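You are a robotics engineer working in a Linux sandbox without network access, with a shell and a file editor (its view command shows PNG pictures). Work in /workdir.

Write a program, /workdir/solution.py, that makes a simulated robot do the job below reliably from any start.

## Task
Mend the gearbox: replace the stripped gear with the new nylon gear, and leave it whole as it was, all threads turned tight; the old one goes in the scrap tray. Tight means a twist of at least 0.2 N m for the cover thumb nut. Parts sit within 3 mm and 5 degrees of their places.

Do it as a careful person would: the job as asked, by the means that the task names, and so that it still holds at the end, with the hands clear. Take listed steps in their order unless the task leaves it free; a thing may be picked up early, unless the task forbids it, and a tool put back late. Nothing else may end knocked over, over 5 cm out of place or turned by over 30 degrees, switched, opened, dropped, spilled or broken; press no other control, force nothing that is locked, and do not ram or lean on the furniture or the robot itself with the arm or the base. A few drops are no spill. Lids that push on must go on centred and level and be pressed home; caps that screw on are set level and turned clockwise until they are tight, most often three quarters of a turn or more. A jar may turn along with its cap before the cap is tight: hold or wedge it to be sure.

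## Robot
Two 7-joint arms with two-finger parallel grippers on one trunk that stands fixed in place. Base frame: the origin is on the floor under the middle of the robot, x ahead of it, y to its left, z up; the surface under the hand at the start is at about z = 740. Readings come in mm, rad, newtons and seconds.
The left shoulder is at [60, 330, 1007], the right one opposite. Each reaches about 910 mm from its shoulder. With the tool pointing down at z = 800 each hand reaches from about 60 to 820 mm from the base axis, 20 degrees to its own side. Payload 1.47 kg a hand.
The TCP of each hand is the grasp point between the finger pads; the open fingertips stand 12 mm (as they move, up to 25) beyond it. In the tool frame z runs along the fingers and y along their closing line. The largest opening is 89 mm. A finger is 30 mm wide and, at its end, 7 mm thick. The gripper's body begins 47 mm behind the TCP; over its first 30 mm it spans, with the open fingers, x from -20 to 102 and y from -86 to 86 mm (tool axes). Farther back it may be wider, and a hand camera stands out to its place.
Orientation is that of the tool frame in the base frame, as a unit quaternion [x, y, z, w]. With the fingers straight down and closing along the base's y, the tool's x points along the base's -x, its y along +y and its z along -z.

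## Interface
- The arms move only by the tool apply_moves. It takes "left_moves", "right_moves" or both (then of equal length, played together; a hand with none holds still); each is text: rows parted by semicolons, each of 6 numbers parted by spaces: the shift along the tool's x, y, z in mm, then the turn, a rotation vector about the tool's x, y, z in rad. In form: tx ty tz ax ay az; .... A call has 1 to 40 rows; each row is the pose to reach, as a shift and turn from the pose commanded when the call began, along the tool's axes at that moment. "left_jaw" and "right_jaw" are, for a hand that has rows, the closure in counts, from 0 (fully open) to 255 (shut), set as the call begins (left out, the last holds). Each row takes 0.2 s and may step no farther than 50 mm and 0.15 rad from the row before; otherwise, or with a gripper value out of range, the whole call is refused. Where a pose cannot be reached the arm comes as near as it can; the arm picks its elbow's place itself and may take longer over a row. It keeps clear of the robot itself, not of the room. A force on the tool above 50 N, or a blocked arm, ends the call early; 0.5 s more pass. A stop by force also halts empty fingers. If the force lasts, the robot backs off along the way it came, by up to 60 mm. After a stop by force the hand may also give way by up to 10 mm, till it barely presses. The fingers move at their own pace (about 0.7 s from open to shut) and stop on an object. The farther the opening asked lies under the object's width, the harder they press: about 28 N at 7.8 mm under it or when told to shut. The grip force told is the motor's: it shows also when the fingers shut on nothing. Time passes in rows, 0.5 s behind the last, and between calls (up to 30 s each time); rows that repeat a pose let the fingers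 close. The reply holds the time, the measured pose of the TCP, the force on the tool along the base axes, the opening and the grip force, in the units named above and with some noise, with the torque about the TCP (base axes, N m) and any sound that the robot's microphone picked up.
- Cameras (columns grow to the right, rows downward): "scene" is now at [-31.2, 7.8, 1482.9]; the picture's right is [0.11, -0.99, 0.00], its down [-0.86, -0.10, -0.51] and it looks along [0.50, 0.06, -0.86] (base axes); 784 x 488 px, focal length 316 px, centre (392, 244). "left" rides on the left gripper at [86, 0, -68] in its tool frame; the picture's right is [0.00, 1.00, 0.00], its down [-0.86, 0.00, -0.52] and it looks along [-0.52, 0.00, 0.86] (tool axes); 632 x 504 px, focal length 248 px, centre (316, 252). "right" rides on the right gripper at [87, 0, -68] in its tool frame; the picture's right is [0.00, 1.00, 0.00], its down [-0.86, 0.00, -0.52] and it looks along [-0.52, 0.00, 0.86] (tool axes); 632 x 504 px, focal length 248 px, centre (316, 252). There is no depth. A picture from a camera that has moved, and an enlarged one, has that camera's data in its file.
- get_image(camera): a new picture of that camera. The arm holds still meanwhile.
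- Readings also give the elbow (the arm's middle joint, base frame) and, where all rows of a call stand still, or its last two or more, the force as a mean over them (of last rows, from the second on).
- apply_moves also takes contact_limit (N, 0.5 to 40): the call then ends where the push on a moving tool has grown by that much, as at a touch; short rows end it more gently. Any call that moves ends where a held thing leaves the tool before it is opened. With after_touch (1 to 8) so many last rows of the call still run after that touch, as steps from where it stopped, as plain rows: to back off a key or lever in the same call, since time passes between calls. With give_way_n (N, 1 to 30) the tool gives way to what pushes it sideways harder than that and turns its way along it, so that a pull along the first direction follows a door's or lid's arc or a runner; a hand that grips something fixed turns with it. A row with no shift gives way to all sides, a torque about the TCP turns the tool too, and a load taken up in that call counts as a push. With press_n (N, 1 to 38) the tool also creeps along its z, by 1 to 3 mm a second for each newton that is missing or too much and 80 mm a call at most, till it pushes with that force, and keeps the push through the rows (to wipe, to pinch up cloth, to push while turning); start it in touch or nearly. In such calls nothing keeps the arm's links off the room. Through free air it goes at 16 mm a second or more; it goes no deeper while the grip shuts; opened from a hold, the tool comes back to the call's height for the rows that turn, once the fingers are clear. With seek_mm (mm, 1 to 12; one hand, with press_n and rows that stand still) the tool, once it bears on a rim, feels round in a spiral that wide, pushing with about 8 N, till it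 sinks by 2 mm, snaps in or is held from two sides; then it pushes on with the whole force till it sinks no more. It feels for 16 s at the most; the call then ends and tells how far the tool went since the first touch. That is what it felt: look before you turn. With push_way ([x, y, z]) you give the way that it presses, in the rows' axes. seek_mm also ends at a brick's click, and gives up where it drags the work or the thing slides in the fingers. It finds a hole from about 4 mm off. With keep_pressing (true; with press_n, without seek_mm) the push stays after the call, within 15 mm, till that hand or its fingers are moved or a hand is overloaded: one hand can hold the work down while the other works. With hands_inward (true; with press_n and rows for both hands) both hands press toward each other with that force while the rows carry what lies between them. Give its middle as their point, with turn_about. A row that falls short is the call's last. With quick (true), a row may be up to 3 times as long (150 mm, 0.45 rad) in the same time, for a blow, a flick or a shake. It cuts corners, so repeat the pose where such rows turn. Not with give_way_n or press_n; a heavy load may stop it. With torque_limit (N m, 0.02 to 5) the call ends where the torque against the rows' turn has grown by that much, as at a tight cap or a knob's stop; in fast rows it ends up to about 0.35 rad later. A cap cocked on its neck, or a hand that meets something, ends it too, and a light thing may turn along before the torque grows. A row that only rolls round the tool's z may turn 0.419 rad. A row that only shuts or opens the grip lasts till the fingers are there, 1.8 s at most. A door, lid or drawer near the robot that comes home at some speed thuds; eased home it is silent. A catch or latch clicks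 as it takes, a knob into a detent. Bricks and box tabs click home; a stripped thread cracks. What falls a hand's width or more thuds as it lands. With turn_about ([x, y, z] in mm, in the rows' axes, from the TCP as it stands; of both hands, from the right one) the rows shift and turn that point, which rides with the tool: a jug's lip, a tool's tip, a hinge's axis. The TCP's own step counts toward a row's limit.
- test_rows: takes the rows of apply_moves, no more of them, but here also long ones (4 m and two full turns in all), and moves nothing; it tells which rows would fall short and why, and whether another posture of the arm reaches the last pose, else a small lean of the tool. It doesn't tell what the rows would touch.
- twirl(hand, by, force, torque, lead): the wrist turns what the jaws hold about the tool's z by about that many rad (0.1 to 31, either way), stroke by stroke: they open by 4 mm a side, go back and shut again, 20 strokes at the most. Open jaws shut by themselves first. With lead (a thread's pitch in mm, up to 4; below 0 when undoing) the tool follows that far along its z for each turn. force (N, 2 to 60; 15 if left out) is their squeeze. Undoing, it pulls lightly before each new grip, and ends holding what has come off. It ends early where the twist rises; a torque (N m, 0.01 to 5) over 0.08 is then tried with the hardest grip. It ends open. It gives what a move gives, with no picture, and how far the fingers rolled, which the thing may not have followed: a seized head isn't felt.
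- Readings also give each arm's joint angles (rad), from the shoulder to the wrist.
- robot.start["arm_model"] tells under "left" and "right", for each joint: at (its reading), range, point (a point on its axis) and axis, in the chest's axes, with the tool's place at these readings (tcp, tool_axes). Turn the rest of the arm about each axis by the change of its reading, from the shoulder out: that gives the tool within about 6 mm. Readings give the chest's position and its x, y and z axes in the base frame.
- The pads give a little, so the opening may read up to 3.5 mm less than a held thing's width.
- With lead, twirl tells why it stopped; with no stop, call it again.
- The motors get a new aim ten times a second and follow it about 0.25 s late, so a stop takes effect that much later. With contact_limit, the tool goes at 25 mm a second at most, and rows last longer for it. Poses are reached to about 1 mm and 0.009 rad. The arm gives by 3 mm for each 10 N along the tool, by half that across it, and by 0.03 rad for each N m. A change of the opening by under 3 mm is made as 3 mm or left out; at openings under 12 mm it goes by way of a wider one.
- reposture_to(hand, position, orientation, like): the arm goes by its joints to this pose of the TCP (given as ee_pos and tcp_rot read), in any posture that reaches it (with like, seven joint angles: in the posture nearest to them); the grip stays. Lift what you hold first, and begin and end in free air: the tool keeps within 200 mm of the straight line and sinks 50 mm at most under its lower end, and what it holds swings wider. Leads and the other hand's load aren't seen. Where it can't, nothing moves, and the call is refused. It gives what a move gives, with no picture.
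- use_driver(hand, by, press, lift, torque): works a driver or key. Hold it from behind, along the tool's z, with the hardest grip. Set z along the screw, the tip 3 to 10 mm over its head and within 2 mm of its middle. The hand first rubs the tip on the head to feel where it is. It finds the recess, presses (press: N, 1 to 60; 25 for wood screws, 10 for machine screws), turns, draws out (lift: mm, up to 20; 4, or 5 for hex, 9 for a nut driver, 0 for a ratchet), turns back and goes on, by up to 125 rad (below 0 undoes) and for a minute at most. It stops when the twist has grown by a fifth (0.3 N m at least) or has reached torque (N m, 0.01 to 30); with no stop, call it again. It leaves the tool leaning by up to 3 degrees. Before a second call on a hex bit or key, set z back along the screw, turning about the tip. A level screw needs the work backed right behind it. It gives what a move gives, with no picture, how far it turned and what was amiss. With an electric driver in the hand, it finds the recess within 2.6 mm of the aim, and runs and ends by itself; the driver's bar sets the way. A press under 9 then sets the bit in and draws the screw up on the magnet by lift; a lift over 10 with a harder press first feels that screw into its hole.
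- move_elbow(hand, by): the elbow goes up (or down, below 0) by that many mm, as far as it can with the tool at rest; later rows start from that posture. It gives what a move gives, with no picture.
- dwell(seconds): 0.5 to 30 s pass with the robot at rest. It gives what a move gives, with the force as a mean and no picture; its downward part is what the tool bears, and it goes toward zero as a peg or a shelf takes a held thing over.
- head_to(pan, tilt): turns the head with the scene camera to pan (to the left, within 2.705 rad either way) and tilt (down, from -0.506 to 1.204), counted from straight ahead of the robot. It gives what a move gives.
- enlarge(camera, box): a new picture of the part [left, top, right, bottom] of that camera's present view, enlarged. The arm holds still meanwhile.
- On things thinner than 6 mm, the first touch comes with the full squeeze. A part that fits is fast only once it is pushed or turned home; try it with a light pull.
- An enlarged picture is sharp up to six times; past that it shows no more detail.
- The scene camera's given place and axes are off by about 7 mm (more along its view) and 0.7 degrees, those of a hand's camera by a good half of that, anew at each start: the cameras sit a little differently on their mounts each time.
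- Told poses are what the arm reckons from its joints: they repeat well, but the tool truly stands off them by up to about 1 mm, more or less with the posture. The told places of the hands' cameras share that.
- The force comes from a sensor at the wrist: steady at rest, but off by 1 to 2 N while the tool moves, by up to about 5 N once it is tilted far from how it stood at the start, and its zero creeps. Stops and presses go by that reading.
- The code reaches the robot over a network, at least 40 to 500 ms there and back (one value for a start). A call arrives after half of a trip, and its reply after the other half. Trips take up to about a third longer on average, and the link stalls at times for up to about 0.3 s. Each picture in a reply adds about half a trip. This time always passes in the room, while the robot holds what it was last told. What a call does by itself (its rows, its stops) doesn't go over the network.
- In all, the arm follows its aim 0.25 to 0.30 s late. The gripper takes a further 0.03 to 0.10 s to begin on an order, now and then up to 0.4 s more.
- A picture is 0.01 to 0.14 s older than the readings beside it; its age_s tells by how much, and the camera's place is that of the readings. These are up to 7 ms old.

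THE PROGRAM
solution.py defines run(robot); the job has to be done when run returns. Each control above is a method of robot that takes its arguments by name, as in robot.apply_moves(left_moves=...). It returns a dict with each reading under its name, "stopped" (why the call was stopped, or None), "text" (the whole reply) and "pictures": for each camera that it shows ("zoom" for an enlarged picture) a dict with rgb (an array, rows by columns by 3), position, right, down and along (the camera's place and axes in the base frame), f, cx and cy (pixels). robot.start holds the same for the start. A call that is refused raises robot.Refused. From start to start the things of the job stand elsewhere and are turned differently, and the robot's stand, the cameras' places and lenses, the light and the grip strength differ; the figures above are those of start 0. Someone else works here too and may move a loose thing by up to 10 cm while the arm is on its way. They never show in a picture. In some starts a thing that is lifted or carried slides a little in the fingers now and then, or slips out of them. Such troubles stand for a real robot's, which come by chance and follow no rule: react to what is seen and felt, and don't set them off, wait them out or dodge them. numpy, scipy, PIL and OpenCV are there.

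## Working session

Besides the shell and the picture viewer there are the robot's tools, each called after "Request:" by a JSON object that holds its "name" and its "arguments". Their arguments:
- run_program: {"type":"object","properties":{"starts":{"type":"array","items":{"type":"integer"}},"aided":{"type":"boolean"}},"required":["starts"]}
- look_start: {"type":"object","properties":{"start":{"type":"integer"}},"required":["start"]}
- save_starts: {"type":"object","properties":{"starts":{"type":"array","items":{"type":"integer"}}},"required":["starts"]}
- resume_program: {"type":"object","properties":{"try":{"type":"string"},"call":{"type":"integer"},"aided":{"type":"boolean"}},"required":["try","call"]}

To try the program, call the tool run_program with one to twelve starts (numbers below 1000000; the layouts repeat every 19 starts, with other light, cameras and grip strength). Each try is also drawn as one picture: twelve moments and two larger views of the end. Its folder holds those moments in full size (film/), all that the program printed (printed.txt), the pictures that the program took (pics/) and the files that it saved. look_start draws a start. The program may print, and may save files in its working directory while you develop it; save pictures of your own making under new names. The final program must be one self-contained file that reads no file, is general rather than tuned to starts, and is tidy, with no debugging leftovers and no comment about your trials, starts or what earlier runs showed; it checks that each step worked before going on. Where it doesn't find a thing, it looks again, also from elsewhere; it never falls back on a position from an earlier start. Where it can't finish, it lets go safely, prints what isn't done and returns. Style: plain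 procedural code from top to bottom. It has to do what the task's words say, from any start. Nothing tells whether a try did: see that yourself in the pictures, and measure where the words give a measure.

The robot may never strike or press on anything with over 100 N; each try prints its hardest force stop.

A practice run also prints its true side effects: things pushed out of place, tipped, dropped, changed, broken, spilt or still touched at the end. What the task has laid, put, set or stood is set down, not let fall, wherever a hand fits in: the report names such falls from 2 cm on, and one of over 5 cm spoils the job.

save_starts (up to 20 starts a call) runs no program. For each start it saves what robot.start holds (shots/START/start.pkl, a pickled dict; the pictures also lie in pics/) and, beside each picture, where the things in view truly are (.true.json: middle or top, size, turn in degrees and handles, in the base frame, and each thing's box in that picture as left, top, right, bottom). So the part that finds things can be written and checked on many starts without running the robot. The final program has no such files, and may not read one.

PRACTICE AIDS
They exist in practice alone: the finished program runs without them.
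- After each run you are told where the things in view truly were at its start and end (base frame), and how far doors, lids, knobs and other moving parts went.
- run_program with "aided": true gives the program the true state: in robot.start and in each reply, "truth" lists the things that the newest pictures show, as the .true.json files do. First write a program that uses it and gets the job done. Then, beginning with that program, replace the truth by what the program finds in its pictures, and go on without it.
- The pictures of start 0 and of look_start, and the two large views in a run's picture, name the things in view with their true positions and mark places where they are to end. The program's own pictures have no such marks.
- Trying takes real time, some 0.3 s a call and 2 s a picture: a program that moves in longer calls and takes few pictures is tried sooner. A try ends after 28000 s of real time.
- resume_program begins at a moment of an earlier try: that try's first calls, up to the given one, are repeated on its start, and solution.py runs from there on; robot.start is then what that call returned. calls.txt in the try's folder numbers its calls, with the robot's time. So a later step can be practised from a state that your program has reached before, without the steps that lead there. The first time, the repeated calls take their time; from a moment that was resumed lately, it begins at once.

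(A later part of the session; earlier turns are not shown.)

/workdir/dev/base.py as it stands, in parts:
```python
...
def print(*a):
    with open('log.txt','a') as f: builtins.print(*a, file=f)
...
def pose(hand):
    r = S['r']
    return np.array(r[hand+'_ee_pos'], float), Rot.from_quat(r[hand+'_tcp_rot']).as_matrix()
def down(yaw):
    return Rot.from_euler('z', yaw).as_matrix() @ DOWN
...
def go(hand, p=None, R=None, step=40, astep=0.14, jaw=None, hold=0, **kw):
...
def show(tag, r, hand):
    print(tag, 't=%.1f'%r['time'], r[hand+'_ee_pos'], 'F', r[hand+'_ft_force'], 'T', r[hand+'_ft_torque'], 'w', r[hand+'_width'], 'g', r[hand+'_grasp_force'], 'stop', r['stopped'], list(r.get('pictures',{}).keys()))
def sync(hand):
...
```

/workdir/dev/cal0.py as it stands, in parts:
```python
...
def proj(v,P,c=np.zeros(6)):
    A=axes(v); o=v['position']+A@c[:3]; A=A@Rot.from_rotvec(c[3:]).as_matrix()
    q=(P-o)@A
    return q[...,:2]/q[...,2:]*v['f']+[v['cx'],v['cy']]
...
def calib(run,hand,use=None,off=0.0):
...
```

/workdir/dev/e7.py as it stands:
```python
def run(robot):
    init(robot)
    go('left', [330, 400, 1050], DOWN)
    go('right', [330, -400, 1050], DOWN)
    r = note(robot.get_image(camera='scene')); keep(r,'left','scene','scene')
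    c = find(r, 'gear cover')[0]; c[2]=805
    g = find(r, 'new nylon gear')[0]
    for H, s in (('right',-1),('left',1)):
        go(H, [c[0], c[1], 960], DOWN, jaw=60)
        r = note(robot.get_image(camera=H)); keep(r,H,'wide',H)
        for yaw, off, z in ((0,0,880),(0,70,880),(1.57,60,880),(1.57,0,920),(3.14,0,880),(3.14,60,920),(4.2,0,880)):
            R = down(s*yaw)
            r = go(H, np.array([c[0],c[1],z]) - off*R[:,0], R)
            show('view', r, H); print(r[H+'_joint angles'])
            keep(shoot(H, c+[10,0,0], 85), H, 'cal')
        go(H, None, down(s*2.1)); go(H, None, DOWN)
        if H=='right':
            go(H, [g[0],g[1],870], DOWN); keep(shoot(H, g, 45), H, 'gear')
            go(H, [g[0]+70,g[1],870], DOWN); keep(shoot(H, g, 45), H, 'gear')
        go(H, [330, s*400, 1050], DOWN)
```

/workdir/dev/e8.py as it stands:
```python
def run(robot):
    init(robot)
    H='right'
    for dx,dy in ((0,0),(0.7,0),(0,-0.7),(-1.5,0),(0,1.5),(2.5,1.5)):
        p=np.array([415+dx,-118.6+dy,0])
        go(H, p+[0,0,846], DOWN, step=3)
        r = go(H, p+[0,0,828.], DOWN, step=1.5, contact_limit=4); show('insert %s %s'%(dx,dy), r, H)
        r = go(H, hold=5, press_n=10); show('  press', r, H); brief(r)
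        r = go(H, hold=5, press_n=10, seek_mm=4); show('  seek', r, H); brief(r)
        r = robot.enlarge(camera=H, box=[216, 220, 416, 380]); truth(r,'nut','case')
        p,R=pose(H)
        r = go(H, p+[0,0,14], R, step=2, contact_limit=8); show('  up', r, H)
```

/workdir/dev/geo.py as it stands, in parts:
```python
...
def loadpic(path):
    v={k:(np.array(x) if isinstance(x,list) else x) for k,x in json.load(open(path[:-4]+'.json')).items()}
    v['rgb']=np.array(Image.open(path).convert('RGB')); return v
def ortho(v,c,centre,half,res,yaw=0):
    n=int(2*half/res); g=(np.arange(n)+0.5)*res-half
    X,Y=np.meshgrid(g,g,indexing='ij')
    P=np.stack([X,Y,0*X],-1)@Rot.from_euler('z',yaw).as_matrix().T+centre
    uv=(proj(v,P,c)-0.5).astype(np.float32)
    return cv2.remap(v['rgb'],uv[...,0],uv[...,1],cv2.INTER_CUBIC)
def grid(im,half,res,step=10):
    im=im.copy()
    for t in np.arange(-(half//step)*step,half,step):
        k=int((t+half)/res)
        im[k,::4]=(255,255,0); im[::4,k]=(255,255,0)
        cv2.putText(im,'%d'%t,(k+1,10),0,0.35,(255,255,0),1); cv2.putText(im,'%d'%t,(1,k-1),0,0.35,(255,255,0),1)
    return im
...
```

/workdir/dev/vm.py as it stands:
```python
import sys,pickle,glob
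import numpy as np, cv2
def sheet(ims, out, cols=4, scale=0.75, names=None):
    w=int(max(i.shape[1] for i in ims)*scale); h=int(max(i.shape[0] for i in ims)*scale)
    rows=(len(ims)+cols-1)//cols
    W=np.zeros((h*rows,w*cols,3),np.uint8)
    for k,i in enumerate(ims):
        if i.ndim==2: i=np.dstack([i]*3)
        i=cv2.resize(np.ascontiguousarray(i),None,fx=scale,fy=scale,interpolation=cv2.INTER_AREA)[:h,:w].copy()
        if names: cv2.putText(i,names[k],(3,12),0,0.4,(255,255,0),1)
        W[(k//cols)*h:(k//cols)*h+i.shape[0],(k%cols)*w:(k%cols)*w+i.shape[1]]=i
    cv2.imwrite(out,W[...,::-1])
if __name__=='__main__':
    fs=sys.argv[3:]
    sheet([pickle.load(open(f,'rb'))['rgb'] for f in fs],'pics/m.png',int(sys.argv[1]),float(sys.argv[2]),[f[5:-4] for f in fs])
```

```bash
cd /workdir; cat > dev/meas.py <<'EOF'
import sys; sys.path.insert(0,'dev')
from geo import *
np.set_printoptions(precision=2,suppress=True,linewidth=200)
def hull(circles, n=180):
    a=np.arange(n)*2*np.pi/n; d=np.c_[np.cos(a),np.sin(a)]
    C=np.array(circles,float)
    k=(d@C[:,:2].T+C[:,2]).argmax(1)
    return C[k,:2]+d*C[k,2:]
def sdist(circles,P):
    a=np.arange(1440)*2*np.pi/1440; d=np.c_[np.cos(a),np.sin(a)]
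    C=np.array(circles,float); h=(d@C[:,:2].T+C[:,2]).max(1)
    return (P@d.T-h).max(1)
def radial(im,half,res,c0,r0,w,sign,n=360):
    g=cv2.GaussianBlur(im.astype(np.float32),(0,0),1.0)
    a=np.arange(n)*2*np.pi/n; d=np.c_[np.cos(a),np.sin(a)]
    s=np.arange(-w,w,0.05)
    R=(r0(d) if callable(r0) else np.full(n,r0))[:,None]+s
    P=c0+d[:,None,:]*R[...,None]
    pr=cv2.remap(g,((P[...,1]+half)/res-0.5).astype(np.float32),((P[...,0]+half)/res-0.5).astype(np.float32),cv2.INTER_CUBIC)
    dv=np.gradient(ndi.gaussian_filter1d(pr,2,axis=1),axis=1)
    resp=sign*dv.sum(-1) if sign else np.linalg.norm(dv,axis=-1)
    k=resp.argmax(1); return P[np.arange(n),k], resp.max(1)
def rad_of(circles,c0):
    def f(d):
        lo=np.zeros(len(d)); hi=np.full(len(d),150.)
        for _ in range(20):
            m=(lo+hi)/2; o=sdist(circles,c0+d*m[:,None])>0; hi=np.where(o,m,hi); lo=np.where(o,lo,m)
        return lo
    return f
def casec(q): return [(0,0,q[0]),(q[1],0,q[2]),(q[3],q[4],q[5]),(q[3],-q[4],q[5]),(q[6],q[7],q[8]),(q[6],-q[7],q[8])]
def casec2(q): return [(q[9],0,q[0]),(q[1],0,q[2]),(q[3],q[4],q[5]),(q[3],-q[4],q[5]),(q[6],q[7],q[8]),(q[6],-q[7],q[8])]
def circ(P):
    s=least_squares(lambda x:np.linalg.norm(P-x[:2],axis=1)-x[2],np.r_[P.mean(0),10],loss='cauchy',f_scale=0.1); return s.x
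if __name__=='__main__':
  for run,hand in (('runs/009_start0','right'),('runs/009_start0','left'),('runs/009_start11','right'),('runs/009_start4','left')):
    x,r,c,V,obs=calib(run,hand); C=np.array([x[6],x[7],0.])
    q=np.array([46,52,45.3,-14,65.5,8,16,63,10,0.])
    Ps=[]
    for k in (1,2,5):
        im=ortho(V[k],x[:6],C+[0,0,795],105,0.2,x[8]); c0=np.array([20.,0])
        P,w=radial(im,105,0.2,c0,rad_of(casec2(q),c0),3,1)
        Ps.append(P[(w>np.percentile(w,35))])
    P=np.vstack(Ps)
    s=least_squares(lambda q:sdist(casec2(q),P),q,loss='cauchy',f_scale=0.15)
    print('case',s.x,np.median(abs(s.fun)))
    q=np.array([35,58,12.,0]);Ps=[]
    cc=lambda q:[(0,0,q[0]),(0,58,q[2]),(0,-58,q[2])] if 0 else [(q[3],0,q[0]),(-q[3],0,q[0]),(0,58,q[2]),(0,-58,q[2])]
    for k in (1,2,5):
        im=ortho(V[k],x[:6],C+[0,0,800],105,0.2,x[8]); c0=np.array([0.,0])
        P,w=radial(im,105,0.2,c0,rad_of(cc(q),c0),2,-1); Ps.append(P[abs(P[:,1])<42])
    P=np.vstack(Ps); s=least_squares(lambda q:sdist(cc(q),P),q+[0,0,0,0.1],loss='cauchy',f_scale=0.15); print('  cover',s.x,np.median(abs(s.fun)))
    for name,z,c0,r0,w,sg in (('ring in',795,(66,0),20.3,1.2,1),('ring out',795,(66,0),22.3,1,-1),('recess',818,(0,0),11,1,0),('boss',818,(0,0),18,0.8,0)):
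        print('  ',name,[circ(radial(ortho(V[k],x[:6],C+[0,0,z],105,0.2,x[8]),105,0.2,np.array(c0),r0,w,sg)[0]) for k in (0,1,4)])
EOF
python3 dev/meas.py
```

```text
case [ 46.86  52.01  45.48 -11.54  61.32  12.32  15.47  58.84  14.76   1.13] 0.04534847021849586
  cover [34.85 58.   11.69  0.  ] 0.08830014318549217
   ring in [array([66.46,  0.19, 20.37]), array([66.23, -0.03, 20.41]), array([66.14, -0.02, 20.41])]
   ring out [array([66.5 ,  0.18, 22.51]), array([66.28, -0.03, 22.52]), array([66.06, -0.  , 22.48])]
   recess [array([ 0.14,  0.21, 10.98]), array([ 0.05, -0.  , 10.97]), array([-0.02, -0.  , 10.84])]
   boss [array([ 0.19,  0.19, 17.99]), array([ 0.03, -0.  , 18.03]), array([ 0.04,  0.01, 18.02])]
case [ 46.49  51.42  45.73 -11.8   61.68  11.71  15.45  58.39  15.05   0.99] 0.07973667223598824
  cover [34.79 58.   11.36  0.  ] 0.12420848684259056
   ring in [array([66.5 ,  0.09, 20.38]), array([66.19,  0.12, 20.36]), array([65.97, -0.12, 20.35])]
   ring out [array([66.52,  0.1 , 22.56]), array([66.29,  0.11, 22.53]), array([66.21, -0.29, 22.73])]
   recess [array([ 0.18,  0.1 , 10.9 ]), array([ 0.05,  0.1 , 10.93]), array([-0.15, -0.05, 10.78])]
   boss [array([ 0.01,  0.09, 18.  ]), array([ 0.04,  0.1 , 17.97]), array([ 0.  , -0.07, 18.06])]
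case [ 46.29  51.66  45.72 -11.36  61.15  12.41  15.54  58.25  15.28   0.67] 0.09878265315132495
  cover [34.76 58.   11.75 -0.  ] 0.05694863141432194
   ring in [array([66.36, -0.18, 20.32]), array([66.06,  0.05, 20.35]), array([66.19, -0.01, 20.4 ])]
   ring out [array([66.4 , -0.18, 22.5 ]), array([66.13,  0.06, 22.47]), array([66.11, -0.01, 22.49])]
   recess [array([ 0.19, -0.18, 10.93]), array([ 0.02,  0.01, 10.93]), array([-0.02, -0.01, 10.82])]
   boss [array([ 0.17, -0.2 , 17.97]), array([ 0.01,  0.01, 17.97]), array([ 0.11,  0.01, 18.02])]
case [ 45.95  51.53  45.39 -11.55  61.23  12.26  15.27  58.35  15.09   0.3 ] 0.10588922012555102
  cover [34.83 58.   11.46  0.  ] 0.08339557395133568
   ring in [array([65.94, -0.04, 20.2 ]), array([65.85, -0.02, 20.27]), array([66.12, -0.05, 20.35])]
   ring out [array([66.01, -0.02, 22.43]), array([65.95, -0.02, 22.46]), array([65.96, -0.05, 22.46])]
   recess [array([ 0.04,  0.02, 10.96]), array([ 0.01,  0.  , 10.92]), array([-0.01, -0.02, 10.77])]
   boss [array([ 0.04,  0.02, 17.92]), array([-0.01,  0.  , 17.98]), array([ 0.12, -0.08, 18.07])]
```

```bash
cd /workdir; cat > dev/meas2.py <<'EOF'
import sys; sys.path.insert(0,'dev')
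from meas import *
x,r,c,V,obs=calib('runs/009_start0','right'); cal=x[:6]
ims=[]
def add(f,c,half,step=5,res=None):
    v=pickle.load(open(f,'rb')) if f.endswith('pkl') else loadpic(f)
    res=half/220; ims.append(grid(ortho(v,cal,np.array(c,float),half,res),half,res,step))
add('runs/009_start0/v010_gear.pkl',[316.6,-9.4,777],35); add('runs/009_start0/v011_gear.pkl',[316.6,-9.4,777],35)
add('runs/009_start0/v010_gear.pkl',[316.6,-9.4,765],35); add('runs/009_start0/v011_gear.pkl',[316.6,-9.4,765],35)
add('runs/007_start0/pics/162_zoom.png',[469.7,-240.3,754],75,10)
add('runs/007_start0/pics/162_zoom.png',[469.7,-240.3,772],30)
add('runs/009_start0/v004_cal.pkl',[x[6],x[7]-58,814],16,2)
add('runs/006_start0/pics/142_zoom.png',[414.8,-61,804],16,2)
sheet(ims,'pics/m.png',4,1.0)
EOF
python3 dev/meas2.py
```

```text
(no output)
```

View /workdir/pics/m.png

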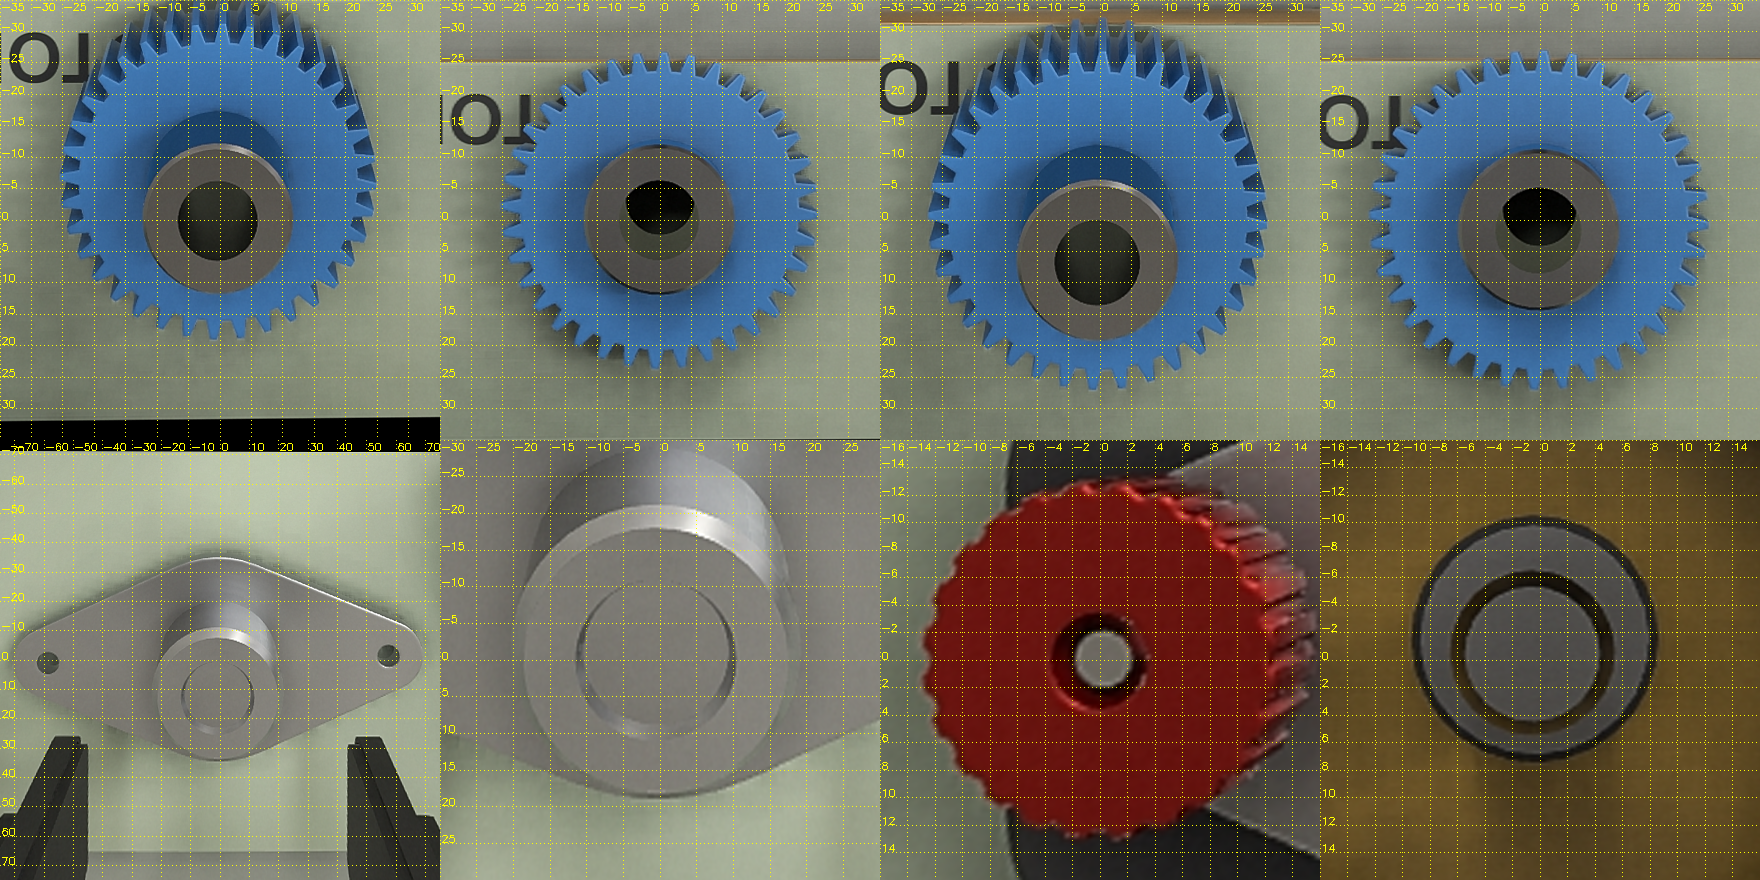

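```bash
cd /workdir; cat > dev/main.py <<'EOF'
"""Mend the gearbox: nuts and cover off, stripped gear to the scrap tray, new gear in, cover and nuts on.

Lengths are in mm and angles in rad. A pose is (position, axes) in the base frame; a part's pose
is that of the middle of its underside, with z along its axis.
"""
import cv2
import numpy as np
from scipy import ndimage
from scipy.optimize import least_squares
from scipy.spatial.transform import Rotation

# ---------------------------------------------------------------- the robot

SIDE = {"left": 1, "right": -1}
SHOULDER = {"left": np.array([60.0, 330.0]), "right": np.array([60.0, -330.0])}
REACH = 700.0                           # level distance from the shoulder, tool pointing down
TIP = 25.0                              # nearly shut fingertips beyond the TCP
DOWN = np.diag([-1.0, 1.0, -1.0])       # tool axes: fingers down, camera toward the robot
UP = np.array([0.0, 0.0, 1.0])
SHUT = 255

# ---------------------------------------------------------------- the kit

TABLE_Z, BOARD_Z, TRAY_Z, CASE_Z, STUD_Z = 740.0, 749.0, 777.0, 795.0, 813.0
CLEAR_Z = 826.0                         # what passes at this height clears the whole gearbox
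LOOK_Z = 865.0                          # TCP height for close looks
HIGH_Z = 1040.0                         # TCP height that clears the leaflet
STUD_Y = 58.0
PITCH = 1.0
THREAD_RISE = 6.0                       # a nut meets its thread this far above its tight place
TIGHTEN, TIGHT_ENOUGH = 0.3, 0.23       # N m
TRIES = 6

# Outlines are hulls of circles (x, y, radius); the case's origin is the gear shaft.
CASE_OUTLINE = [(0.8, 0, 46.4), (51.7, 0, 45.6), (-11.5, 61.3, 12.2), (-11.5, -61.3, 12.2),
                (15.4, 58.4, 15.1), (15.4, -58.4, 15.1)]
COVER_OUTLINE = [(0, 0, 34.85), (0, STUD_Y, 11.7), (0, -STUD_Y, 11.7)]
TRAY_HALF = 55.0


def outline(circles, z, sign=0, spacing=2.0):
    """Edge points round a hull of circles, as rows of x, y, z, outward normal (2) and sign.

    The sign is 1 where the outside is brighter, -1 where it is darker, 0 where it may be either.
    """
    circles = np.array(circles, float)
    angle = np.linspace(0, 2 * np.pi, 721)
    way = np.c_[np.cos(angle), np.sin(angle)]
    outer = circles[(way @ circles[:, :2].T + circles[:, 2]).argmax(1)]
    path = outer[:, :2] + way * outer[:, 2:]
    length = np.r_[0, np.cumsum(np.linalg.norm(np.diff(path, axis=0), axis=1))]
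    at = np.linspace(0, length[-1], max(24, int(length[-1] / spacing)), endpoint=False)
    x, y, angle = (np.interp(at, length, values) for values in (path[:, 0], path[:, 1], angle))
    return np.c_[x, y, np.full(len(x), z), np.cos(angle), np.sin(angle), np.full(len(x), sign)]


def drum(radius, height):
    """Points on both rims of a cylinder."""
    return np.vstack([outline([(0, 0, radius)], z, spacing=1.0)[:, :3] for z in (0.2, height - 0.2)])


CASE = {"edges": np.vstack([outline(CASE_OUTLINE, 0, 1), outline([(66.1, 0, 20.4)], 0, 1),
                            outline([(66.1, 0, 22.5)], 0, -1)]), "face": 0.0}
HUB_EDGES = np.vstack([outline([(0, 0, 6.35)], 28, 1, 1.0), outline([(0, 0, 11.8)], 28)])

# grip: height of the fingertips on the part; width: what they close on; seat: place on the case.
NUT = {"colour": "red", "body": drum(12.7, 14), "edges": outline([(0, 0, 3.4)], 14, 1),
       "radius": 13.0, "height": 14.0, "area": 550.0, "grip": 2.5, "width": 25.3, "opening": 40.0}
GEAR = {"body": drum(26.55, 16), "edges": HUB_EDGES, "radius": 27.0, "height": 28.0, "area": 2200.0,
        "grip": 19.0, "width": 24.0, "opening": 38.0, "seat": (0, 0, -18.0)}
PARTS = {
    "left nut": dict(NUT, seat=(0, STUD_Y, 5.0)),
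    "right nut": dict(NUT, seat=(0, -STUD_Y, 5.0)),
    "stripped gear": dict(GEAR, colour="tan", body=drum(25.8, 16)),
    "new gear": dict(GEAR, colour="blue"),
    "cover": {"edges": np.vstack([outline(COVER_OUTLINE, 4.8), outline([(0, STUD_Y, 3.7)], 5),
                                  outline([(0, -STUD_Y, 3.7)], 5), outline([(0, 0, 18)], 23),
                                  outline([(0, 0, 10.95)], 23)]),
              "face": 4.8, "radius": 70.0, "height": 23.0, "grip": 8.0, "width": 40.0,
              "opening": 56.0, "seat": (0, 0, 0.0)},
}
NUTS = ("right nut", "left nut")

job = {}                                # all that the program has learnt so far


class Setback(Exception):
    """A step went wrong in a way that looking again and retrying may mend."""


class Stuck(Exception):
    """The job cannot go on."""


# ---------------------------------------------------------------- geometry

def turn(vector):
    return Rotation.from_rotvec(vector).as_matrix()


def turn_vector(axes):
    return Rotation.from_matrix(axes).as_rotvec()


def yawed(angle):
    return turn(UP * angle)


def heading(axes):
    return np.arctan2(-axes[0, 1], axes[1, 1])


def tilt(axes):
    return np.arccos(np.clip(axes[2, 2], -1, 1))


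def leaning(axis):
    """The least turn that takes the vertical to this axis."""
    hinge = np.cross(UP, axis)
    if np.linalg.norm(hinge) < 1e-6:
        return np.eye(3) if axis[2] > 0 else DOWN
    return turn(hinge / np.linalg.norm(hinge) * np.arccos(np.clip(axis[2], -1, 1)))


def wrapped(angle, period=2 * np.pi):
    return (angle + period / 2) % period - period / 2


def placed(pose, points):
    return np.asarray(points, float) @ pose[1].T + pose[0]


def at_height(point, z):
    return np.array([point[0], point[1], z], float)


def apart(a, b):
    return np.linalg.norm(np.asarray(a)[:2] - np.asarray(b)[:2])


def outside(circles, pose, points):
    """How far each point lies outside an outline that stands at this pose."""
    circles = np.array(circles, float)
    angle = np.linspace(0, 2 * np.pi, 48, endpoint=False)
    way = np.c_[np.cos(angle), np.sin(angle)]
    local = (np.atleast_2d(points)[:, :2] - pose[0][:2]) @ yawed(heading(pose[1]))[:2, :2]
    return (local @ way.T - (way @ circles[:, :2].T + circles[:, 2]).max(1)).max(1)


def seat_of(name):
    return placed(job["case"], PARTS[name]["seat"]), job["case"][1]


def footprint(name):
    return COVER_OUTLINE if name == "cover" else [(0, 0, PARTS[name]["radius"])]


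# ---------------------------------------------------------------- moving the arms

def tool_pose(hand):
    reading = job["reading"]
    return (np.array(reading[hand + "_ee_pos"], float),
            Rotation.from_quat(reading[hand + "_tcp_rot"]).as_matrix())


def opening(hand):
    return job["reading"][hand + "_width"]


def jaw_for(width):
    return int(np.clip(round((89.0 - width) / 0.35), 0, SHUT))


def take_reading(hand, reply):
    """Keep a reply after which the hand's commanded pose is known only from its measured one."""
    job["reading"] = reply
    job["aim"][hand] = tool_pose(hand)
    job["doubt"][hand] = np.ones(2)
    return reply


def follow_aim(hand, reply, goal, distance):
    """Rows count from the commanded pose, which is never told: filter it out of the readings."""
    job["reading"] = reply
    position, axes = tool_pose(hand)
    doubt = job["doubt"][hand] + [job["doubt"][hand][1] * (distance / 100) ** 2 + 0.03, 0.02]
    gain = doubt / (doubt + 1)
    job["doubt"][hand] = gain
    job["aim"][hand] = (goal[0] + gain[0] * (position - goal[0]),
                        goal[1] @ turn(gain[1] * turn_vector(goal[1].T @ axes)))


def send_rows(hand, rows, jaw=None, **options):
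    options[hand + "_moves"] = "; ".join(" ".join("%.4f" % value for value in row) for row in rows)
    if jaw is not None:
        options[hand + "_jaw"] = jaw
    return job["robot"].apply_moves(**options)


def check_held(hand):
    name = job["held"]
    if name and hand == job["hand"] and opening(hand) < job["held width"] - 6:
        job["held"] = None
        job["lies"][name] = (at_height(tool_pose(hand)[0], BOARD_Z), np.eye(3))
        raise Setback("the %s slipped out of the fingers" % name)


def bearing(hand, position):
    x, y = position[:2] - SHOULDER[hand]
    return np.arctan2(y, x)


def easy_heading(hand, position):
    """The heading nearest to straight ahead that keeps the wrist off its limit."""
    side = SIDE[hand]
    return side * max(0.0, side * bearing(hand, position) + 0.3)


def wrist_swing(hand, position, axes):
    """The turn about the vertical to this pose, the way round that the wrist allows."""
    start, start_axes = job["aim"][hand]
    side = SIDE[hand]
    swing = wrapped(heading(axes) - heading(start_axes))
    if abs(swing) < 0.2 and apart(start, position) < 60:
        return swing
    joint = job["reading"][hand + "_joint angles"][6] + np.pi
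    wrist = joint + wrapped(side * (heading(start_axes) - bearing(hand, start)) - joint)
    wrist += side * (swing - bearing(hand, position) + bearing(hand, start))
    if wrist > 2 * np.pi - 0.4:
        return swing - side * 2 * np.pi
    return swing + side * 2 * np.pi if wrist < -0.6 else swing


def move(hand, position, axes, step=40.0, jaw=None, feel=None):
    """Go straight to a pose. With feel (N), stop at a touch; tell whether there was one."""
    options = {"contact_limit": feel} if feel else {}
    for _ in range(8):
        start, start_axes = job["aim"][hand]
        shift = position - start
        swing = wrist_swing(hand, position, axes)
        lean = turn_vector(start_axes.T @ yawed(-swing) @ axes)
        angle = abs(swing) + np.linalg.norm(lean)
        count = int(max(np.linalg.norm(shift) / step, angle / 0.135)) + 1
        sent = min(count, 40, int(count * 2.8 / max(angle, 0.1)))
        path = [(start + shift * t, yawed(swing * t) @ start_axes @ turn(lean * t))
                for t in np.arange(1, sent + 1) / count]
        rows = [np.r_[(p - start) @ start_axes, turn_vector(start_axes.T @ a)] for p, a in path]
        reply = send_rows(hand, rows, jaw, **options)
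        follow_aim(hand, reply, path[-1], np.linalg.norm(path[-1][0] - start))
        reached, reached_axes = tool_pose(hand)
        astray = (np.linalg.norm(reached - path[-1][0]) > 2.5
                  or np.linalg.norm(turn_vector(reached_axes.T @ path[-1][1])) > 0.03)
        if reply["stopped"] or astray:
            take_reading(hand, reply)
        check_held(hand)
        if reply["stopped"] and feel:
            return True
        if reply["stopped"]:
            raise Setback("the %s arm was %s" % (hand, reply["stopped"]))
        if sent == count and not astray:
            return False
    raise Setback("the %s arm cannot reach %s" % (hand, np.round(position)))


def set_jaw(hand, jaw):
    reply = send_rows(hand, np.zeros((4, 6)), jaw)
    follow_aim(hand, reply, job["aim"][hand], 0.0)


def press(hand, force, **options):
    take_reading(hand, send_rows(hand, np.zeros((5, 6)), press_n=force, **options))
    check_held(hand)


def clear_height(hand):
    """The lowest TCP height at which the hand and its load pass over everything on the board."""
    load = job["held"] if hand == job["hand"] else None
    return CLEAR_Z + (max(TIP, job["hold"][0][2]) if load else TIP)


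def rise(hand, z=None, step=20.0):
    position, axes = job["aim"][hand]
    z = z or clear_height(hand)
    if position[2] < z - 2:
        move(hand, at_height(position, z), axes, step)


def travel(hand, position, axes, jaw=None):
    """Go to a pose by a way that passes over the things on the board."""
    step = 25.0 if job["held"] else 40.0
    rise(hand)
    level = max(position[2], clear_height(hand))
    start = job["aim"][hand][0]
    if start[2] > level + 60 and apart(start, position) > 60:
        move(hand, at_height(position, level + 60), axes, step, jaw)
    move(hand, at_height(position, level), axes, step, jaw)
    if position[2] < level - 0.5:
        move(hand, position, axes, 15.0)


def park(hand):
    """Out of the way: high up beside the gearbox, with the elbow in."""
    middle = job["board"][0][1] if "board" in job else 30.0
    position = np.array([400.0, middle + (330 if hand == "left" else -270), HIGH_Z])
    if np.linalg.norm(job["aim"][hand][0] - position) > 10:
        travel(hand, position, yawed(easy_heading(hand, position)) @ DOWN)


def stretch(hand, *points):
    return max(apart(SHOULDER[hand], point) for point in points)


def use_hand(hand):
    job["hand"] = hand
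    park("left" if hand == "right" else "right")
    return hand


def hand_for(*points):
    """Get ready to work at these points with the hand that reaches them best."""
    return use_hand(min(SIDE, key=lambda hand: stretch(hand, *points) - 30 * (hand == job["hand"])))


# ---------------------------------------------------------------- pictures

def view_of(picture, mount=np.zeros(6)):
    """A picture with its camera's pose, corrected by the mount's error (shift and turn)."""
    told = np.array([picture["right"], picture["down"], picture["along"]], float).T
    eye = np.array(picture["position"], float)
    return {"rgb": picture["rgb"], "f": picture["f"], "centre": np.array([picture["cx"], picture["cy"]]),
            "eye": eye + told @ mount[:3], "axes": told @ turn(mount[3:])}


def project(view, points):
    local = (np.asarray(points, float) - view["eye"]) @ view["axes"]
    return local[..., :2] / np.maximum(local[..., 2:], 1.0) * view["f"] + view["centre"]


def pixel_size(view, points):
    return (np.asarray(points, float) - view["eye"]) @ view["axes"][:, 2] / view["f"]


def cast(view, pixels, z):
    """Where the rays of these pixels meet the level z."""
    flat = (np.asarray(pixels, float) - view["centre"]) / view["f"]
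    rays = np.concatenate([flat, np.ones_like(flat[..., :1])], -1) @ view["axes"].T
    return view["eye"] + rays * (z - view["eye"][2]) / np.minimum(rays[..., 2:], -1e-3)


def sample(image, pixels):
    pixels = (pixels - 0.5).astype(np.float32)
    return cv2.remap(image, pixels[..., 0], pixels[..., 1], cv2.INTER_LINEAR, borderMode=cv2.BORDER_REPLICATE)


def in_picture(view, pixels, margin=2):
    return np.all((pixels > margin) & (pixels < np.array(view["rgb"].shape[1::-1]) - margin), axis=-1)


def wide_view(camera):
    picture = job["robot"].get_image(camera=camera)["pictures"][camera]
    return view_of(picture, job["mount"][camera])


def close_picture(hand, centre, radius):
    """An enlarged hand-camera picture of a level disc."""
    position, axes = tool_pose(hand)
    lens = job["lens"][hand]
    whole = view_of(dict(lens, position=position + axes @ lens["position"],
                         **{key: axes @ lens[key] for key in ("right", "down", "along")}), job["mount"][hand])
    pixels = project(whole, outline([(0, 0, radius)], 0, spacing=20.0)[:, :3] + centre)
    size = np.array(lens["rgb"].shape[1::-1])
    low = np.clip(pixels.min(0), 0, size - 40)
    high = np.clip(pixels.max(0), low + 40, size)
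    box = [int(value) for value in (*low, *high)]
    return job["robot"].enlarge(camera=hand, box=box)["pictures"]["zoom"]


def close_view(hand, centre, radius):
    return view_of(close_picture(hand, centre, radius), job["mount"][hand])


def look_from(hand, target, yaw=0.0, beyond=0.0, z=LOOK_Z, jaw=None):
    """Bring the tool over a target, or so far beyond it that the camera looks straight down."""
    axes = yawed(yaw) @ DOWN
    travel(hand, at_height(target - beyond * axes[:, 0], max(z, clear_height(hand))), axes, jaw)


# ---------------------------------------------------------------- finding things in pictures

def colour_mask(view, colour):
    red, green, blue = np.moveaxis(cv2.GaussianBlur(view["rgb"].astype(np.float32), (0, 0), 0.7), -1, 0)
    if colour == "red":
        return red - np.maximum(green, blue) > 0.48 * (red + 10)
    if colour == "blue":
        return (blue - red > 0.33 * (blue + 14)) & (blue > 1.1 * green)
    tan = (red - blue > 0.27 * (red + 14)) & (green > 0.72 * red) & (green < 0.99 * red) & (red > 60)
    return ndimage.binary_opening(tan)


def blobs(view, colour, z):
    """Patches of a colour, each with its hull (pixels), its place at level z and its cross-section."""
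    mask = colour_mask(view, colour).astype(np.uint8)
    found = []
    for contour in cv2.findContours(mask, cv2.RETR_EXTERNAL, cv2.CHAIN_APPROX_NONE)[0]:
        if len(contour) < 10:
            continue
        corners = contour.reshape(-1, 1, 2) + np.array([(0.5, 0), (0, 0.5), (1, 0.5), (0.5, 1)])
        hull = cv2.convexHull(corners.reshape(-1, 2).astype(np.float32))[:, 0]
        moments = cv2.moments(hull)
        place = cast(view, np.array([moments["m10"], moments["m01"]]) / moments["m00"], z)
        depth = pixel_size(view, place) * view["f"]
        area = moments["m00"] * pixel_size(view, place) ** 2 * depth / np.linalg.norm(place - view["eye"])
        found.append({"hull": hull, "place": place, "area": area, "whole": in_picture(view, hull).all()})
    return found


def part_blobs(view, shape, near, least=0.45):
    """Patches that have a part's colour and size, the nearest to a point first."""
    found = [blob for blob in blobs(view, shape["colour"], near[2])
             if least < blob["area"] / shape["area"] < 2.2]
    return sorted(found, key=lambda blob: apart(blob["place"], near))


def colour_share(view, colour, pose, radii, z):
    """How much of a level ring round a pose has this colour."""
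    ring = np.vstack([outline([(0, 0, radius)], z)[:, :3] for radius in radii])
    mask = colour_mask(view, colour).astype(np.float32)
    return sample(mask, project(view, placed(pose, ring))[None]).mean()


def match_outline(view, shape, z, near, span, yaws):
    """The level pose within span of a point at which a shape's outline fits the picture best."""
    edges = shape["edges"][np.abs(shape["edges"][:, 2] - shape["face"]) < 1]
    cell = 1.5
    margin = int(np.linalg.norm(edges[:, :2], axis=1).max() / cell) + 2
    half = margin + int(span / cell)
    x, y = np.mgrid[-half:half + 1, -half:half + 1] * cell
    level = z + shape["face"]
    pixels = project(view, np.dstack([x + near[0], y + near[1], np.full(x.shape, level)]))
    blur = max(0.5, 0.6 * cell / abs(pixel_size(view, at_height(near, level))))
    image = sample(cv2.GaussianBlur(view["rgb"].astype(np.float32), (0, 0), min(blur, 6)), pixels)
    slope = np.gradient(image, axis=0) + 1j * np.gradient(image, axis=1)
    slope *= in_picture(view, pixels)[..., None]
    signed = edges[:, 5].any()
    field, full = (slope.sum(-1), 12.0) if signed else ((slope ** 2).sum(-1), 25.0)
    field = field / (np.abs(field) + full)
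    field = np.dstack([field.real, field.imag]).astype(np.float32)
    best = (-np.inf, None)
    for yaw in yaws:
        points = (edges[:, 0] + 1j * edges[:, 1]) * np.exp(1j * yaw) / cell
        normals = (edges[:, 3] + 1j * edges[:, 4]) * np.exp(1j * yaw)
        normals = normals * edges[:, 5] if signed else normals ** 2
        pattern = np.zeros((2 * margin + 1, 2 * margin + 1, 2), np.float32)
        cells = np.round([points.real, points.imag]).astype(int) + margin
        np.add.at(pattern, tuple(cells), np.c_[normals.real, normals.imag])
        scores = cv2.matchTemplate(field, pattern, cv2.TM_CCORR) / len(edges)
        if scores.max() > best[0]:
            shift = (np.array(np.unravel_index(scores.argmax(), scores.shape)) - (half - margin)) * cell
            best = (scores.max(), (at_height(near[:2] + shift, z), yawed(yaw)))
    return best[1], best[0]


def find_edges(view, edges, pose, span):
    """Seek each model edge across its line in the picture: points, pixels, normals, mm per pixel."""
    points = placed(pose, edges[:, :3])
    pixels = project(view, points)
    outward = project(view, points + 0.2 * edges[:, 3:5] @ pose[1][:, :2].T) - pixels
    along = project(view, points + 0.2 * np.c_[-edges[:, 4], edges[:, 3]] @ pose[1][:, :2].T) - pixels
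    along /= np.linalg.norm(along, axis=1, keepdims=True) + 1e-9
    normal = np.c_[along[:, 1], -along[:, 0]]
    normal *= np.sign((normal * outward).sum(1))[:, None]
    size = pixel_size(view, points)
    steps = np.arange(-span - 0.6, span + 0.61, 0.1)
    line = pixels[:, None] + normal[:, None] * (steps / size[:, None])[..., None]
    image = view["rgb"].astype(np.float32)
    profile = sum(sample(image, line + (along * side / size[:, None])[:, None]) for side in (-0.5, 0, 0.5)) / 3
    slope = ndimage.gaussian_filter1d(profile, 2.0, axis=1, order=1) * 10
    strength = np.where(edges[:, 5:] == 0, np.linalg.norm(slope, axis=2), edges[:, 5:] * slope.sum(2) / 1.73)
    peaks = (strength >= np.roll(strength, 1, 1)) & (strength >= np.roll(strength, -1, 1)) & (np.abs(steps) <= span)
    best = (np.sqrt(np.maximum(strength, 0)) * peaks * np.exp(-0.5 * (steps / span) ** 2)).argmax(1)
    rows = np.arange(len(edges))
    good = peaks[rows, best] & (strength[rows, best] > 12) & in_picture(view, pixels)
    return edges[good, :3], line[rows, best][good], normal[good], size[good]


def fit(shape, views, pose, spread, frame=np.eye(3), spans=(2.5, 1.5, 0.8)):
    """Fit a shape's edges and coloured silhouette to pictures; give the pose and the share that agrees.

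    spread tells how far the pose may be off: shifts along the frame's axes and turns about them.
    """
    spread = np.array(spread, float)
    pivot = np.array([0, 0, shape.get("grip", 0.0)])
    angle = np.linspace(0, 2 * np.pi, 48, endpoint=False)
    ways = np.c_[np.cos(angle), np.sin(angle)]
    silhouettes = []
    for view in views if "body" in shape else []:
        found = part_blobs(view, shape, placed(pose, shape["body"].mean(0)), least=0.25)
        if not found:
            return pose, 0.0
        silhouettes.append((view, (found[0]["hull"] @ ways.T).max(0)))

    def pose_at(values):
        change = np.zeros(6)
        change[spread > 0] = values * spread[spread > 0]
        axes = turn(frame @ change[3:]) @ pose[1]
        return placed(pose, pivot) + frame @ change[:3] - axes @ pivot, axes

    def misses(values, seen):
        trial = pose_at(values)
        parts = [((project(view, placed(trial, shape["body"])) @ ways.T).max(0) - extent)
                 * pixel_size(view, trial[0]) for view, extent in silhouettes]
        parts += [((project(view, placed(trial, points)) - pixels) * normal).sum(1) * size
                  for view, (points, pixels, normal, size) in seen]
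        return np.concatenate(parts)

    values = np.zeros((spread > 0).sum())
    rounds = [(0, 2.0), (0, 0.5)] * bool(silhouettes) + [(span, span / 4) for span in spans]
    for span, scale in rounds:
        seen = [(view, find_edges(view, shape["edges"], pose_at(values), span)) for view in views if span]
        values = least_squares(lambda v: np.r_[misses(v, seen), 0.3 * v], values,
                               loss="cauchy", f_scale=scale, max_nfev=30).x
    total = len(views) * len(shape["edges"]) + len(silhouettes) * len(ways)
    return pose_at(values), (np.abs(misses(values, seen)) < 0.4).sum() / total


# ---------------------------------------------------------------- finding the gearbox and the tray

def overviews():
    """Ever more pictures of the bench: from the head, then from each hand in several places."""
    for hand in SIDE:
        park(hand)
    yield wide_view("scene")
    middle = job["board"][0] if "board" in job else np.array([490.0, 0.0, 0.0])
    for x, y, z in ((-40, 0, 980), (-40, -200, 930), (-40, 200, 930), (40, -130, 900), (40, 130, 900),
                    (-130, 0, 900)):
        target = middle + [x, y, 0]
        hand = hand_for(target)
        look_from(hand, target, easy_heading(hand, target), z=z if "board" in job else HIGH_Z, jaw=0)
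        yield wide_view(hand)


def nut_pairs(view):
    """Where two red patches lie as the thumb nuts do: the likeliest first, as (middle, heading)."""
    level = STUD_Z - 4
    places = [blob["place"] for blob in part_blobs(view, NUT, at_height(view["eye"], level), least=0.3)]
    pairs = [(a, b) for a in places for b in places
             if a[1] < b[1] and abs(apart(a, b) - 2 * STUD_Y) < 12 and 250 < a[0] < 750 and abs(a[1]) < 400]
    pairs.sort(key=lambda pair: abs(apart(*pair) - 2 * STUD_Y) + 0.05 * pair[0][0])
    return [(at_height((a + b) / 2, CASE_Z), np.arctan2(a[0] - b[0], b[1] - a[1])) for a, b in pairs]


def stud_tip(view, near):
    """The pixel of the bright stud tip inside the nut next to a point, or None."""
    found = [blob for blob in part_blobs(view, NUT, near) if blob["whole"] and apart(blob["place"], near) < 22]
    if not found:
        return None
    inside = np.zeros(view["rgb"].shape[:2], np.uint8)
    cv2.fillConvexPoly(inside, found[0]["hull"].astype(np.int32), 1)
    size = pixel_size(view, near)
    inside = ndimage.distance_transform_edt(inside) * size > 3
    green = cv2.GaussianBlur(view["rgb"][..., 1].astype(np.float32), (0, 0), 0.6)
    patches, count = ndimage.label(inside & ~colour_mask(view, "red"))
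    if not count:
        return None
    hole = patches == 1 + np.argmax(ndimage.sum(green, patches, range(1, count + 1)))
    hole = ndimage.binary_dilation(hole, iterations=2)
    dark, bright = np.percentile(green[hole], (10, 90))
    weight = np.clip(2 * (green - dark) / (bright - dark + 1) - 0.5, 0, 1) * hole
    if not 4 < weight.sum() * size ** 2 < 30:
        return None
    return np.array(ndimage.center_of_mass(weight))[::-1] + 0.5


def calibrate(hand):
    """Find the error of a hand camera's mount by sighting the two stud tips from several sides."""
    studs = np.array([(0, -STUD_Y, STUD_Z - CASE_Z), (0, STUD_Y, STUD_Z - CASE_Z)])
    centre, yaw = job["case"][0], heading(job["case"][1])
    sights = []
    for swing, beyond, z in ((0, 0, 885), (np.pi, 0, 880), (np.pi, 60, 920), (np.pi / 2, 0, 920), (0, 65, 880)):
        look_from(hand, centre, SIDE[hand] * swing, beyond, z, jaw=40)
        picture = close_picture(hand, at_height(centre, STUD_Z), 88)
        for stud in studs:
            pixel = stud_tip(view_of(picture, job["mount"][hand]), placed(job["case"], stud))
            if pixel is not None:
                sights.append((picture, stud, pixel))
    if len(sights) < 7:
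        raise Setback("the stud tips were not seen well enough")

    def misses(values):
        case = (centre + np.r_[values[6:8], 0], yawed(yaw + values[8]))
        views = [view_of(picture, values[:6]) for picture, _, _ in sights]
        return np.concatenate([(project(view, placed(case, stud)) - pixel) * pixel_size(view, case[0])
                               for view, (_, stud, pixel) in zip(views, sights)])

    values = np.zeros(9)
    for scale in (5.0, 0.3):
        values = least_squares(lambda v: np.r_[misses(v), v[:3] / 40, v[3:6] / 0.05], values, loss="cauchy",
                               f_scale=scale, x_scale=[1, 1, 1, .01, .01, .01, 1, 1, .01]).x
    if np.percentile(np.abs(misses(values)), 85) > 0.7:
        raise Setback("the views of the %s camera disagree" % hand)
    job["mount"][hand] = values[:6]
    job["case"] = (centre + np.r_[values[6:8], 0], yawed(yaw + values[8]))


def over_case():
    return job["case"][0] + [76, 0, 0]


def locate_case(hand):
    """Measure the case's pose from straight above; give the picture that it was measured in."""
    for attempt in range(4):
        centre, axes = job["case"]
        look_from(hand, over_case(), z=880, jaw=None if job["held"] else 60)
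        view = close_view(hand, placed(job["case"], (22, 0, 0)), 90)
        yaws = heading(axes) + np.radians(np.arange(-12, 13, 3))
        pose, _ = match_outline(view, CASE, CASE_Z, centre, 20, yaws)
        pose, share = fit(CASE, [view], pose, (5, 5, 0, 0, 0, 0.1))
        if share > (0.35 if job["held"] else 0.5):
            job["case"] = pose
            return view
        look_from(hand, centre, z=930 + 30 * attempt)
        job["case"], _ = match_outline(wide_view(hand), CASE, CASE_Z, centre, 130, np.radians(np.arange(0, 360, 4)))
    raise Stuck("the gearbox is not to be found")


def find_gearbox():
    def views():
        yield view_of(job["robot"].start["pictures"]["scene"])
        yield from overviews()

    for view in views():
        for centre, yaw in nut_pairs(view)[:2]:
            try:
                hand = hand_for(centre)
                look_from(hand, centre, z=HIGH_Z, jaw=40)
                above = close_view(hand, centre, 170)
                for centre, yaw in nut_pairs(above)[:1]:
                    job["case"], score = match_outline(above, CASE, CASE_Z, centre, 15, (yaw, yaw + np.pi))
                    if score < 0.25:
                        raise Setback("that is not the gearbox")
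                    job["board"] = (at_height(centre, BOARD_Z), np.eye(3))
                    for hand in sorted(SIDE, key=lambda other: other != hand):
                        calibrate(use_hand(hand))
                    return
            except Setback as trouble:
                print("Looking again:", trouble)
    raise Stuck("the gearbox is not to be found")


def tray_in(view):
    """The pose of the red scrap tray in a picture, or None."""
    for blob in blobs(view, "red", TRAY_Z):
        centre, size, degrees = cv2.minAreaRect(cast(view, blob["hull"], TRAY_Z)[:, :2].astype(np.float32))
        if blob["whole"] and 90 < min(size) and max(size) < 150 and apart(centre, job["board"][0]) < 400:
            return at_height(centre, BOARD_Z), yawed(np.radians(degrees))
    return None


def find_tray():
    for view in overviews():
        job["tray"] = tray_in(view)
        if job["tray"]:
            return view
    raise Stuck("the scrap tray is not to be found")


# ---------------------------------------------------------------- finding loose parts

def candidates(name, view):
    """Rough poses of what may be this part in a picture, the nearest to where it last lay first."""
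    shape = PARTS[name]
    near = job["lies"].get(name, job["board"])[0]
    if name == "cover":
        old = heading(job["lies"][name][1])
        pose, score = match_outline(view, shape, BOARD_Z, near, 220, old + np.radians(np.arange(-90, 90, 4)))
        return [pose] if score > 0.25 else []
    others = [job["lies"].get(other, seat_of(other))[0] for other in NUTS if other != name and name in NUTS]
    places = [blob["place"] for blob in part_blobs(view, shape, at_height(near, BOARD_Z + 12))]
    return [(at_height(place, BOARD_Z), np.eye(3)) for place in places
            if np.all(np.abs(place - job["board"][0])[:2] < (230, 430)) and place[0] < job["board"][0][0] + 150
            and all(apart(place, other) > 20 for other in others)]


def measure(hand, name, guess):
    """The exact pose of a loose part near a guess, from two sides, or None if it is not there."""
    shape = PARTS[name]
    centre = placed(guess, (0, 0, shape["height"] / 2))
    views, rays = [], []
    for swing in (1.2, 0.0):
        yaw = easy_heading(hand, centre) + SIDE[hand] * swing
        look_from(hand, centre, yaw, beyond=15, jaw=jaw_for(66))
        view = close_view(hand, centre, shape["radius"] + 25)
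        views.append(view)
        if name != "cover":
            found = [blob for blob in part_blobs(view, shape, centre) if blob["whole"]]
            if not found:
                return None
            centre = found[0]["place"]
            rays.append((centre - view["eye"]) / np.linalg.norm(centre - view["eye"]))
    if name == "cover":
        yaws = heading(guess[1]) + np.radians(np.arange(-20, 21, 2.5))
        starts = [match_outline(views[1], shape, guess[0][2], guess[0], 25, yaws)[0]]
        spread = (5, 5, 3, 0.1, 0.1, 0.1)
    else:
        across = [np.eye(3) - np.outer(ray, ray) for ray in rays]
        centre = np.linalg.solve(sum(across), sum(a @ view["eye"] for a, view in zip(across, views)))
        turns = [np.eye(3), DOWN] + [leaning(yawed(a)[:, 0]) for a in np.arange(6) * np.pi / 3]
        starts = [(centre - axes @ shape["body"].mean(0), axes) for axes in turns]
        spread = (10, 10, 10, 1, 1, 0)
    best = (None, 0.45)
    for start in starts:
        pose, share = fit(shape, views, start, spread, start[1])
        if share > best[1] and TABLE_Z - 5 < placed(pose, (0, 0, 7))[2] < CLEAR_Z + 10:
            best = (pose, share)
        if best[1] > 0.75:
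            break
    return best[0]


def find_part(name, *errands):
    """Find a loose part, searching ever wider; give the hand that suits it and the errands' places."""
    def guesses():
        if name in job["lies"]:
            yield job["lies"][name]
            yield from candidates(name, wide_view(job["hand"]))[:2]
        for view in overviews():
            yield from candidates(name, view)[:2]

    for guess in guesses():
        hand = hand_for(guess[0], *errands)
        if stretch(hand, guess[0]) < REACH:
            pose = measure(hand, name, guess)
            if pose:
                job["lies"][name] = pose
                return hand
    raise Stuck("the %s is not to be found" % name)


def on_seat(name):
    """Whether a part, as last measured, is on its shaft or studs."""
    pose = job["lies"].get(name)
    return pose is None or (apart(pose[0], seat_of(name)[0]) < 4 and abs(pose[0][2] - seat_of(name)[0][2]) < 13)


# ---------------------------------------------------------------- taking and setting down

def room_around(points, name):
    """The least distance from these points to the case, the tray or any loose part but this one."""
    tray = [(x * (TRAY_HALF - 8), y * (TRAY_HALF - 8), 8) for x in (-1, 1) for y in (-1, 1)]
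    things = [(CASE_OUTLINE, job["case"]), (tray, job["tray"])]
    things += [(footprint(other), pose) for other, pose in job["lies"].items() if other != name]
    return min(outside(circles, pose, points).min() for circles, pose in things)


def finger_points(position, yaw, name):
    """Where the open fingers and their knuckles stand, seen from above."""
    half = PARTS[name]["opening"] / 2
    points = [(x, side * (half + y), 0) for x in (-15, 0, 15) for y in (0, 15, 30) for side in (-1, 1)]
    return placed((position, yawed(yaw)), points)


def grip_axes(hand, name, pose):
    """Tool axes along a part's axis, turned so that the fingers have room and the wrist is at ease."""
    if name == "cover":
        return pose[1] @ DOWN
    easy = easy_heading(hand, pose[0])
    yaws = easy + SIDE[hand] * np.arange(0, 3.1, 0.2)
    yaw = max(yaws, key=lambda a: min(room_around(finger_points(pose[0], a, name), name), 8) - abs(a - easy))
    return leaning(pose[1][:, 2]) @ yawed(yaw) @ DOWN


def grasp(hand, name, pose, axes):
    """Close the fingers on a part at this pose."""
    shape = PARTS[name]
    position = placed(pose, (0, 0, shape["grip"] + TIP))
    back = shape["height"] - shape["grip"] + 8
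    travel(hand, position - back * axes[:, 2], axes, jaw_for(shape["opening"]))
    if move(hand, position, axes, 4.0, feel=5) and np.linalg.norm(tool_pose(hand)[0] - position) > 2.5:
        raise Setback("the fingers met something beside the %s" % name)
    set_jaw(hand, SHUT)
    if abs(opening(hand) - shape["width"]) > 3:
        raise Setback("the fingers did not close on the %s" % name)
    part_axes = axes.T @ pose[1] if name == "cover" else DOWN
    job["hold"] = (np.array([0, 0, shape["grip"] + TIP]), part_axes)


def lift(hand, name):
    """Lift the gripped part straight up, gently at first."""
    job["lies"][name] = (at_height(tool_pose(hand)[0], BOARD_Z), job["lies"].get(name, job["case"])[1])
    job["held"], job["held width"] = name, opening(hand)
    position, axes = job["aim"][hand]
    top = min(position[2] + 32, clear_height(hand))
    if top > position[2] and move(hand, at_height(position, top), axes, 3.0, feel=12):
        release(hand)
        raise Setback("the %s is caught" % name)
    rise(hand, step=12.0)


def release(hand):
    name, job["held"] = job["held"], None
    set_jaw(hand, jaw_for(opening(hand) + 13))
    if name:
        position, axes = tool_pose(hand)
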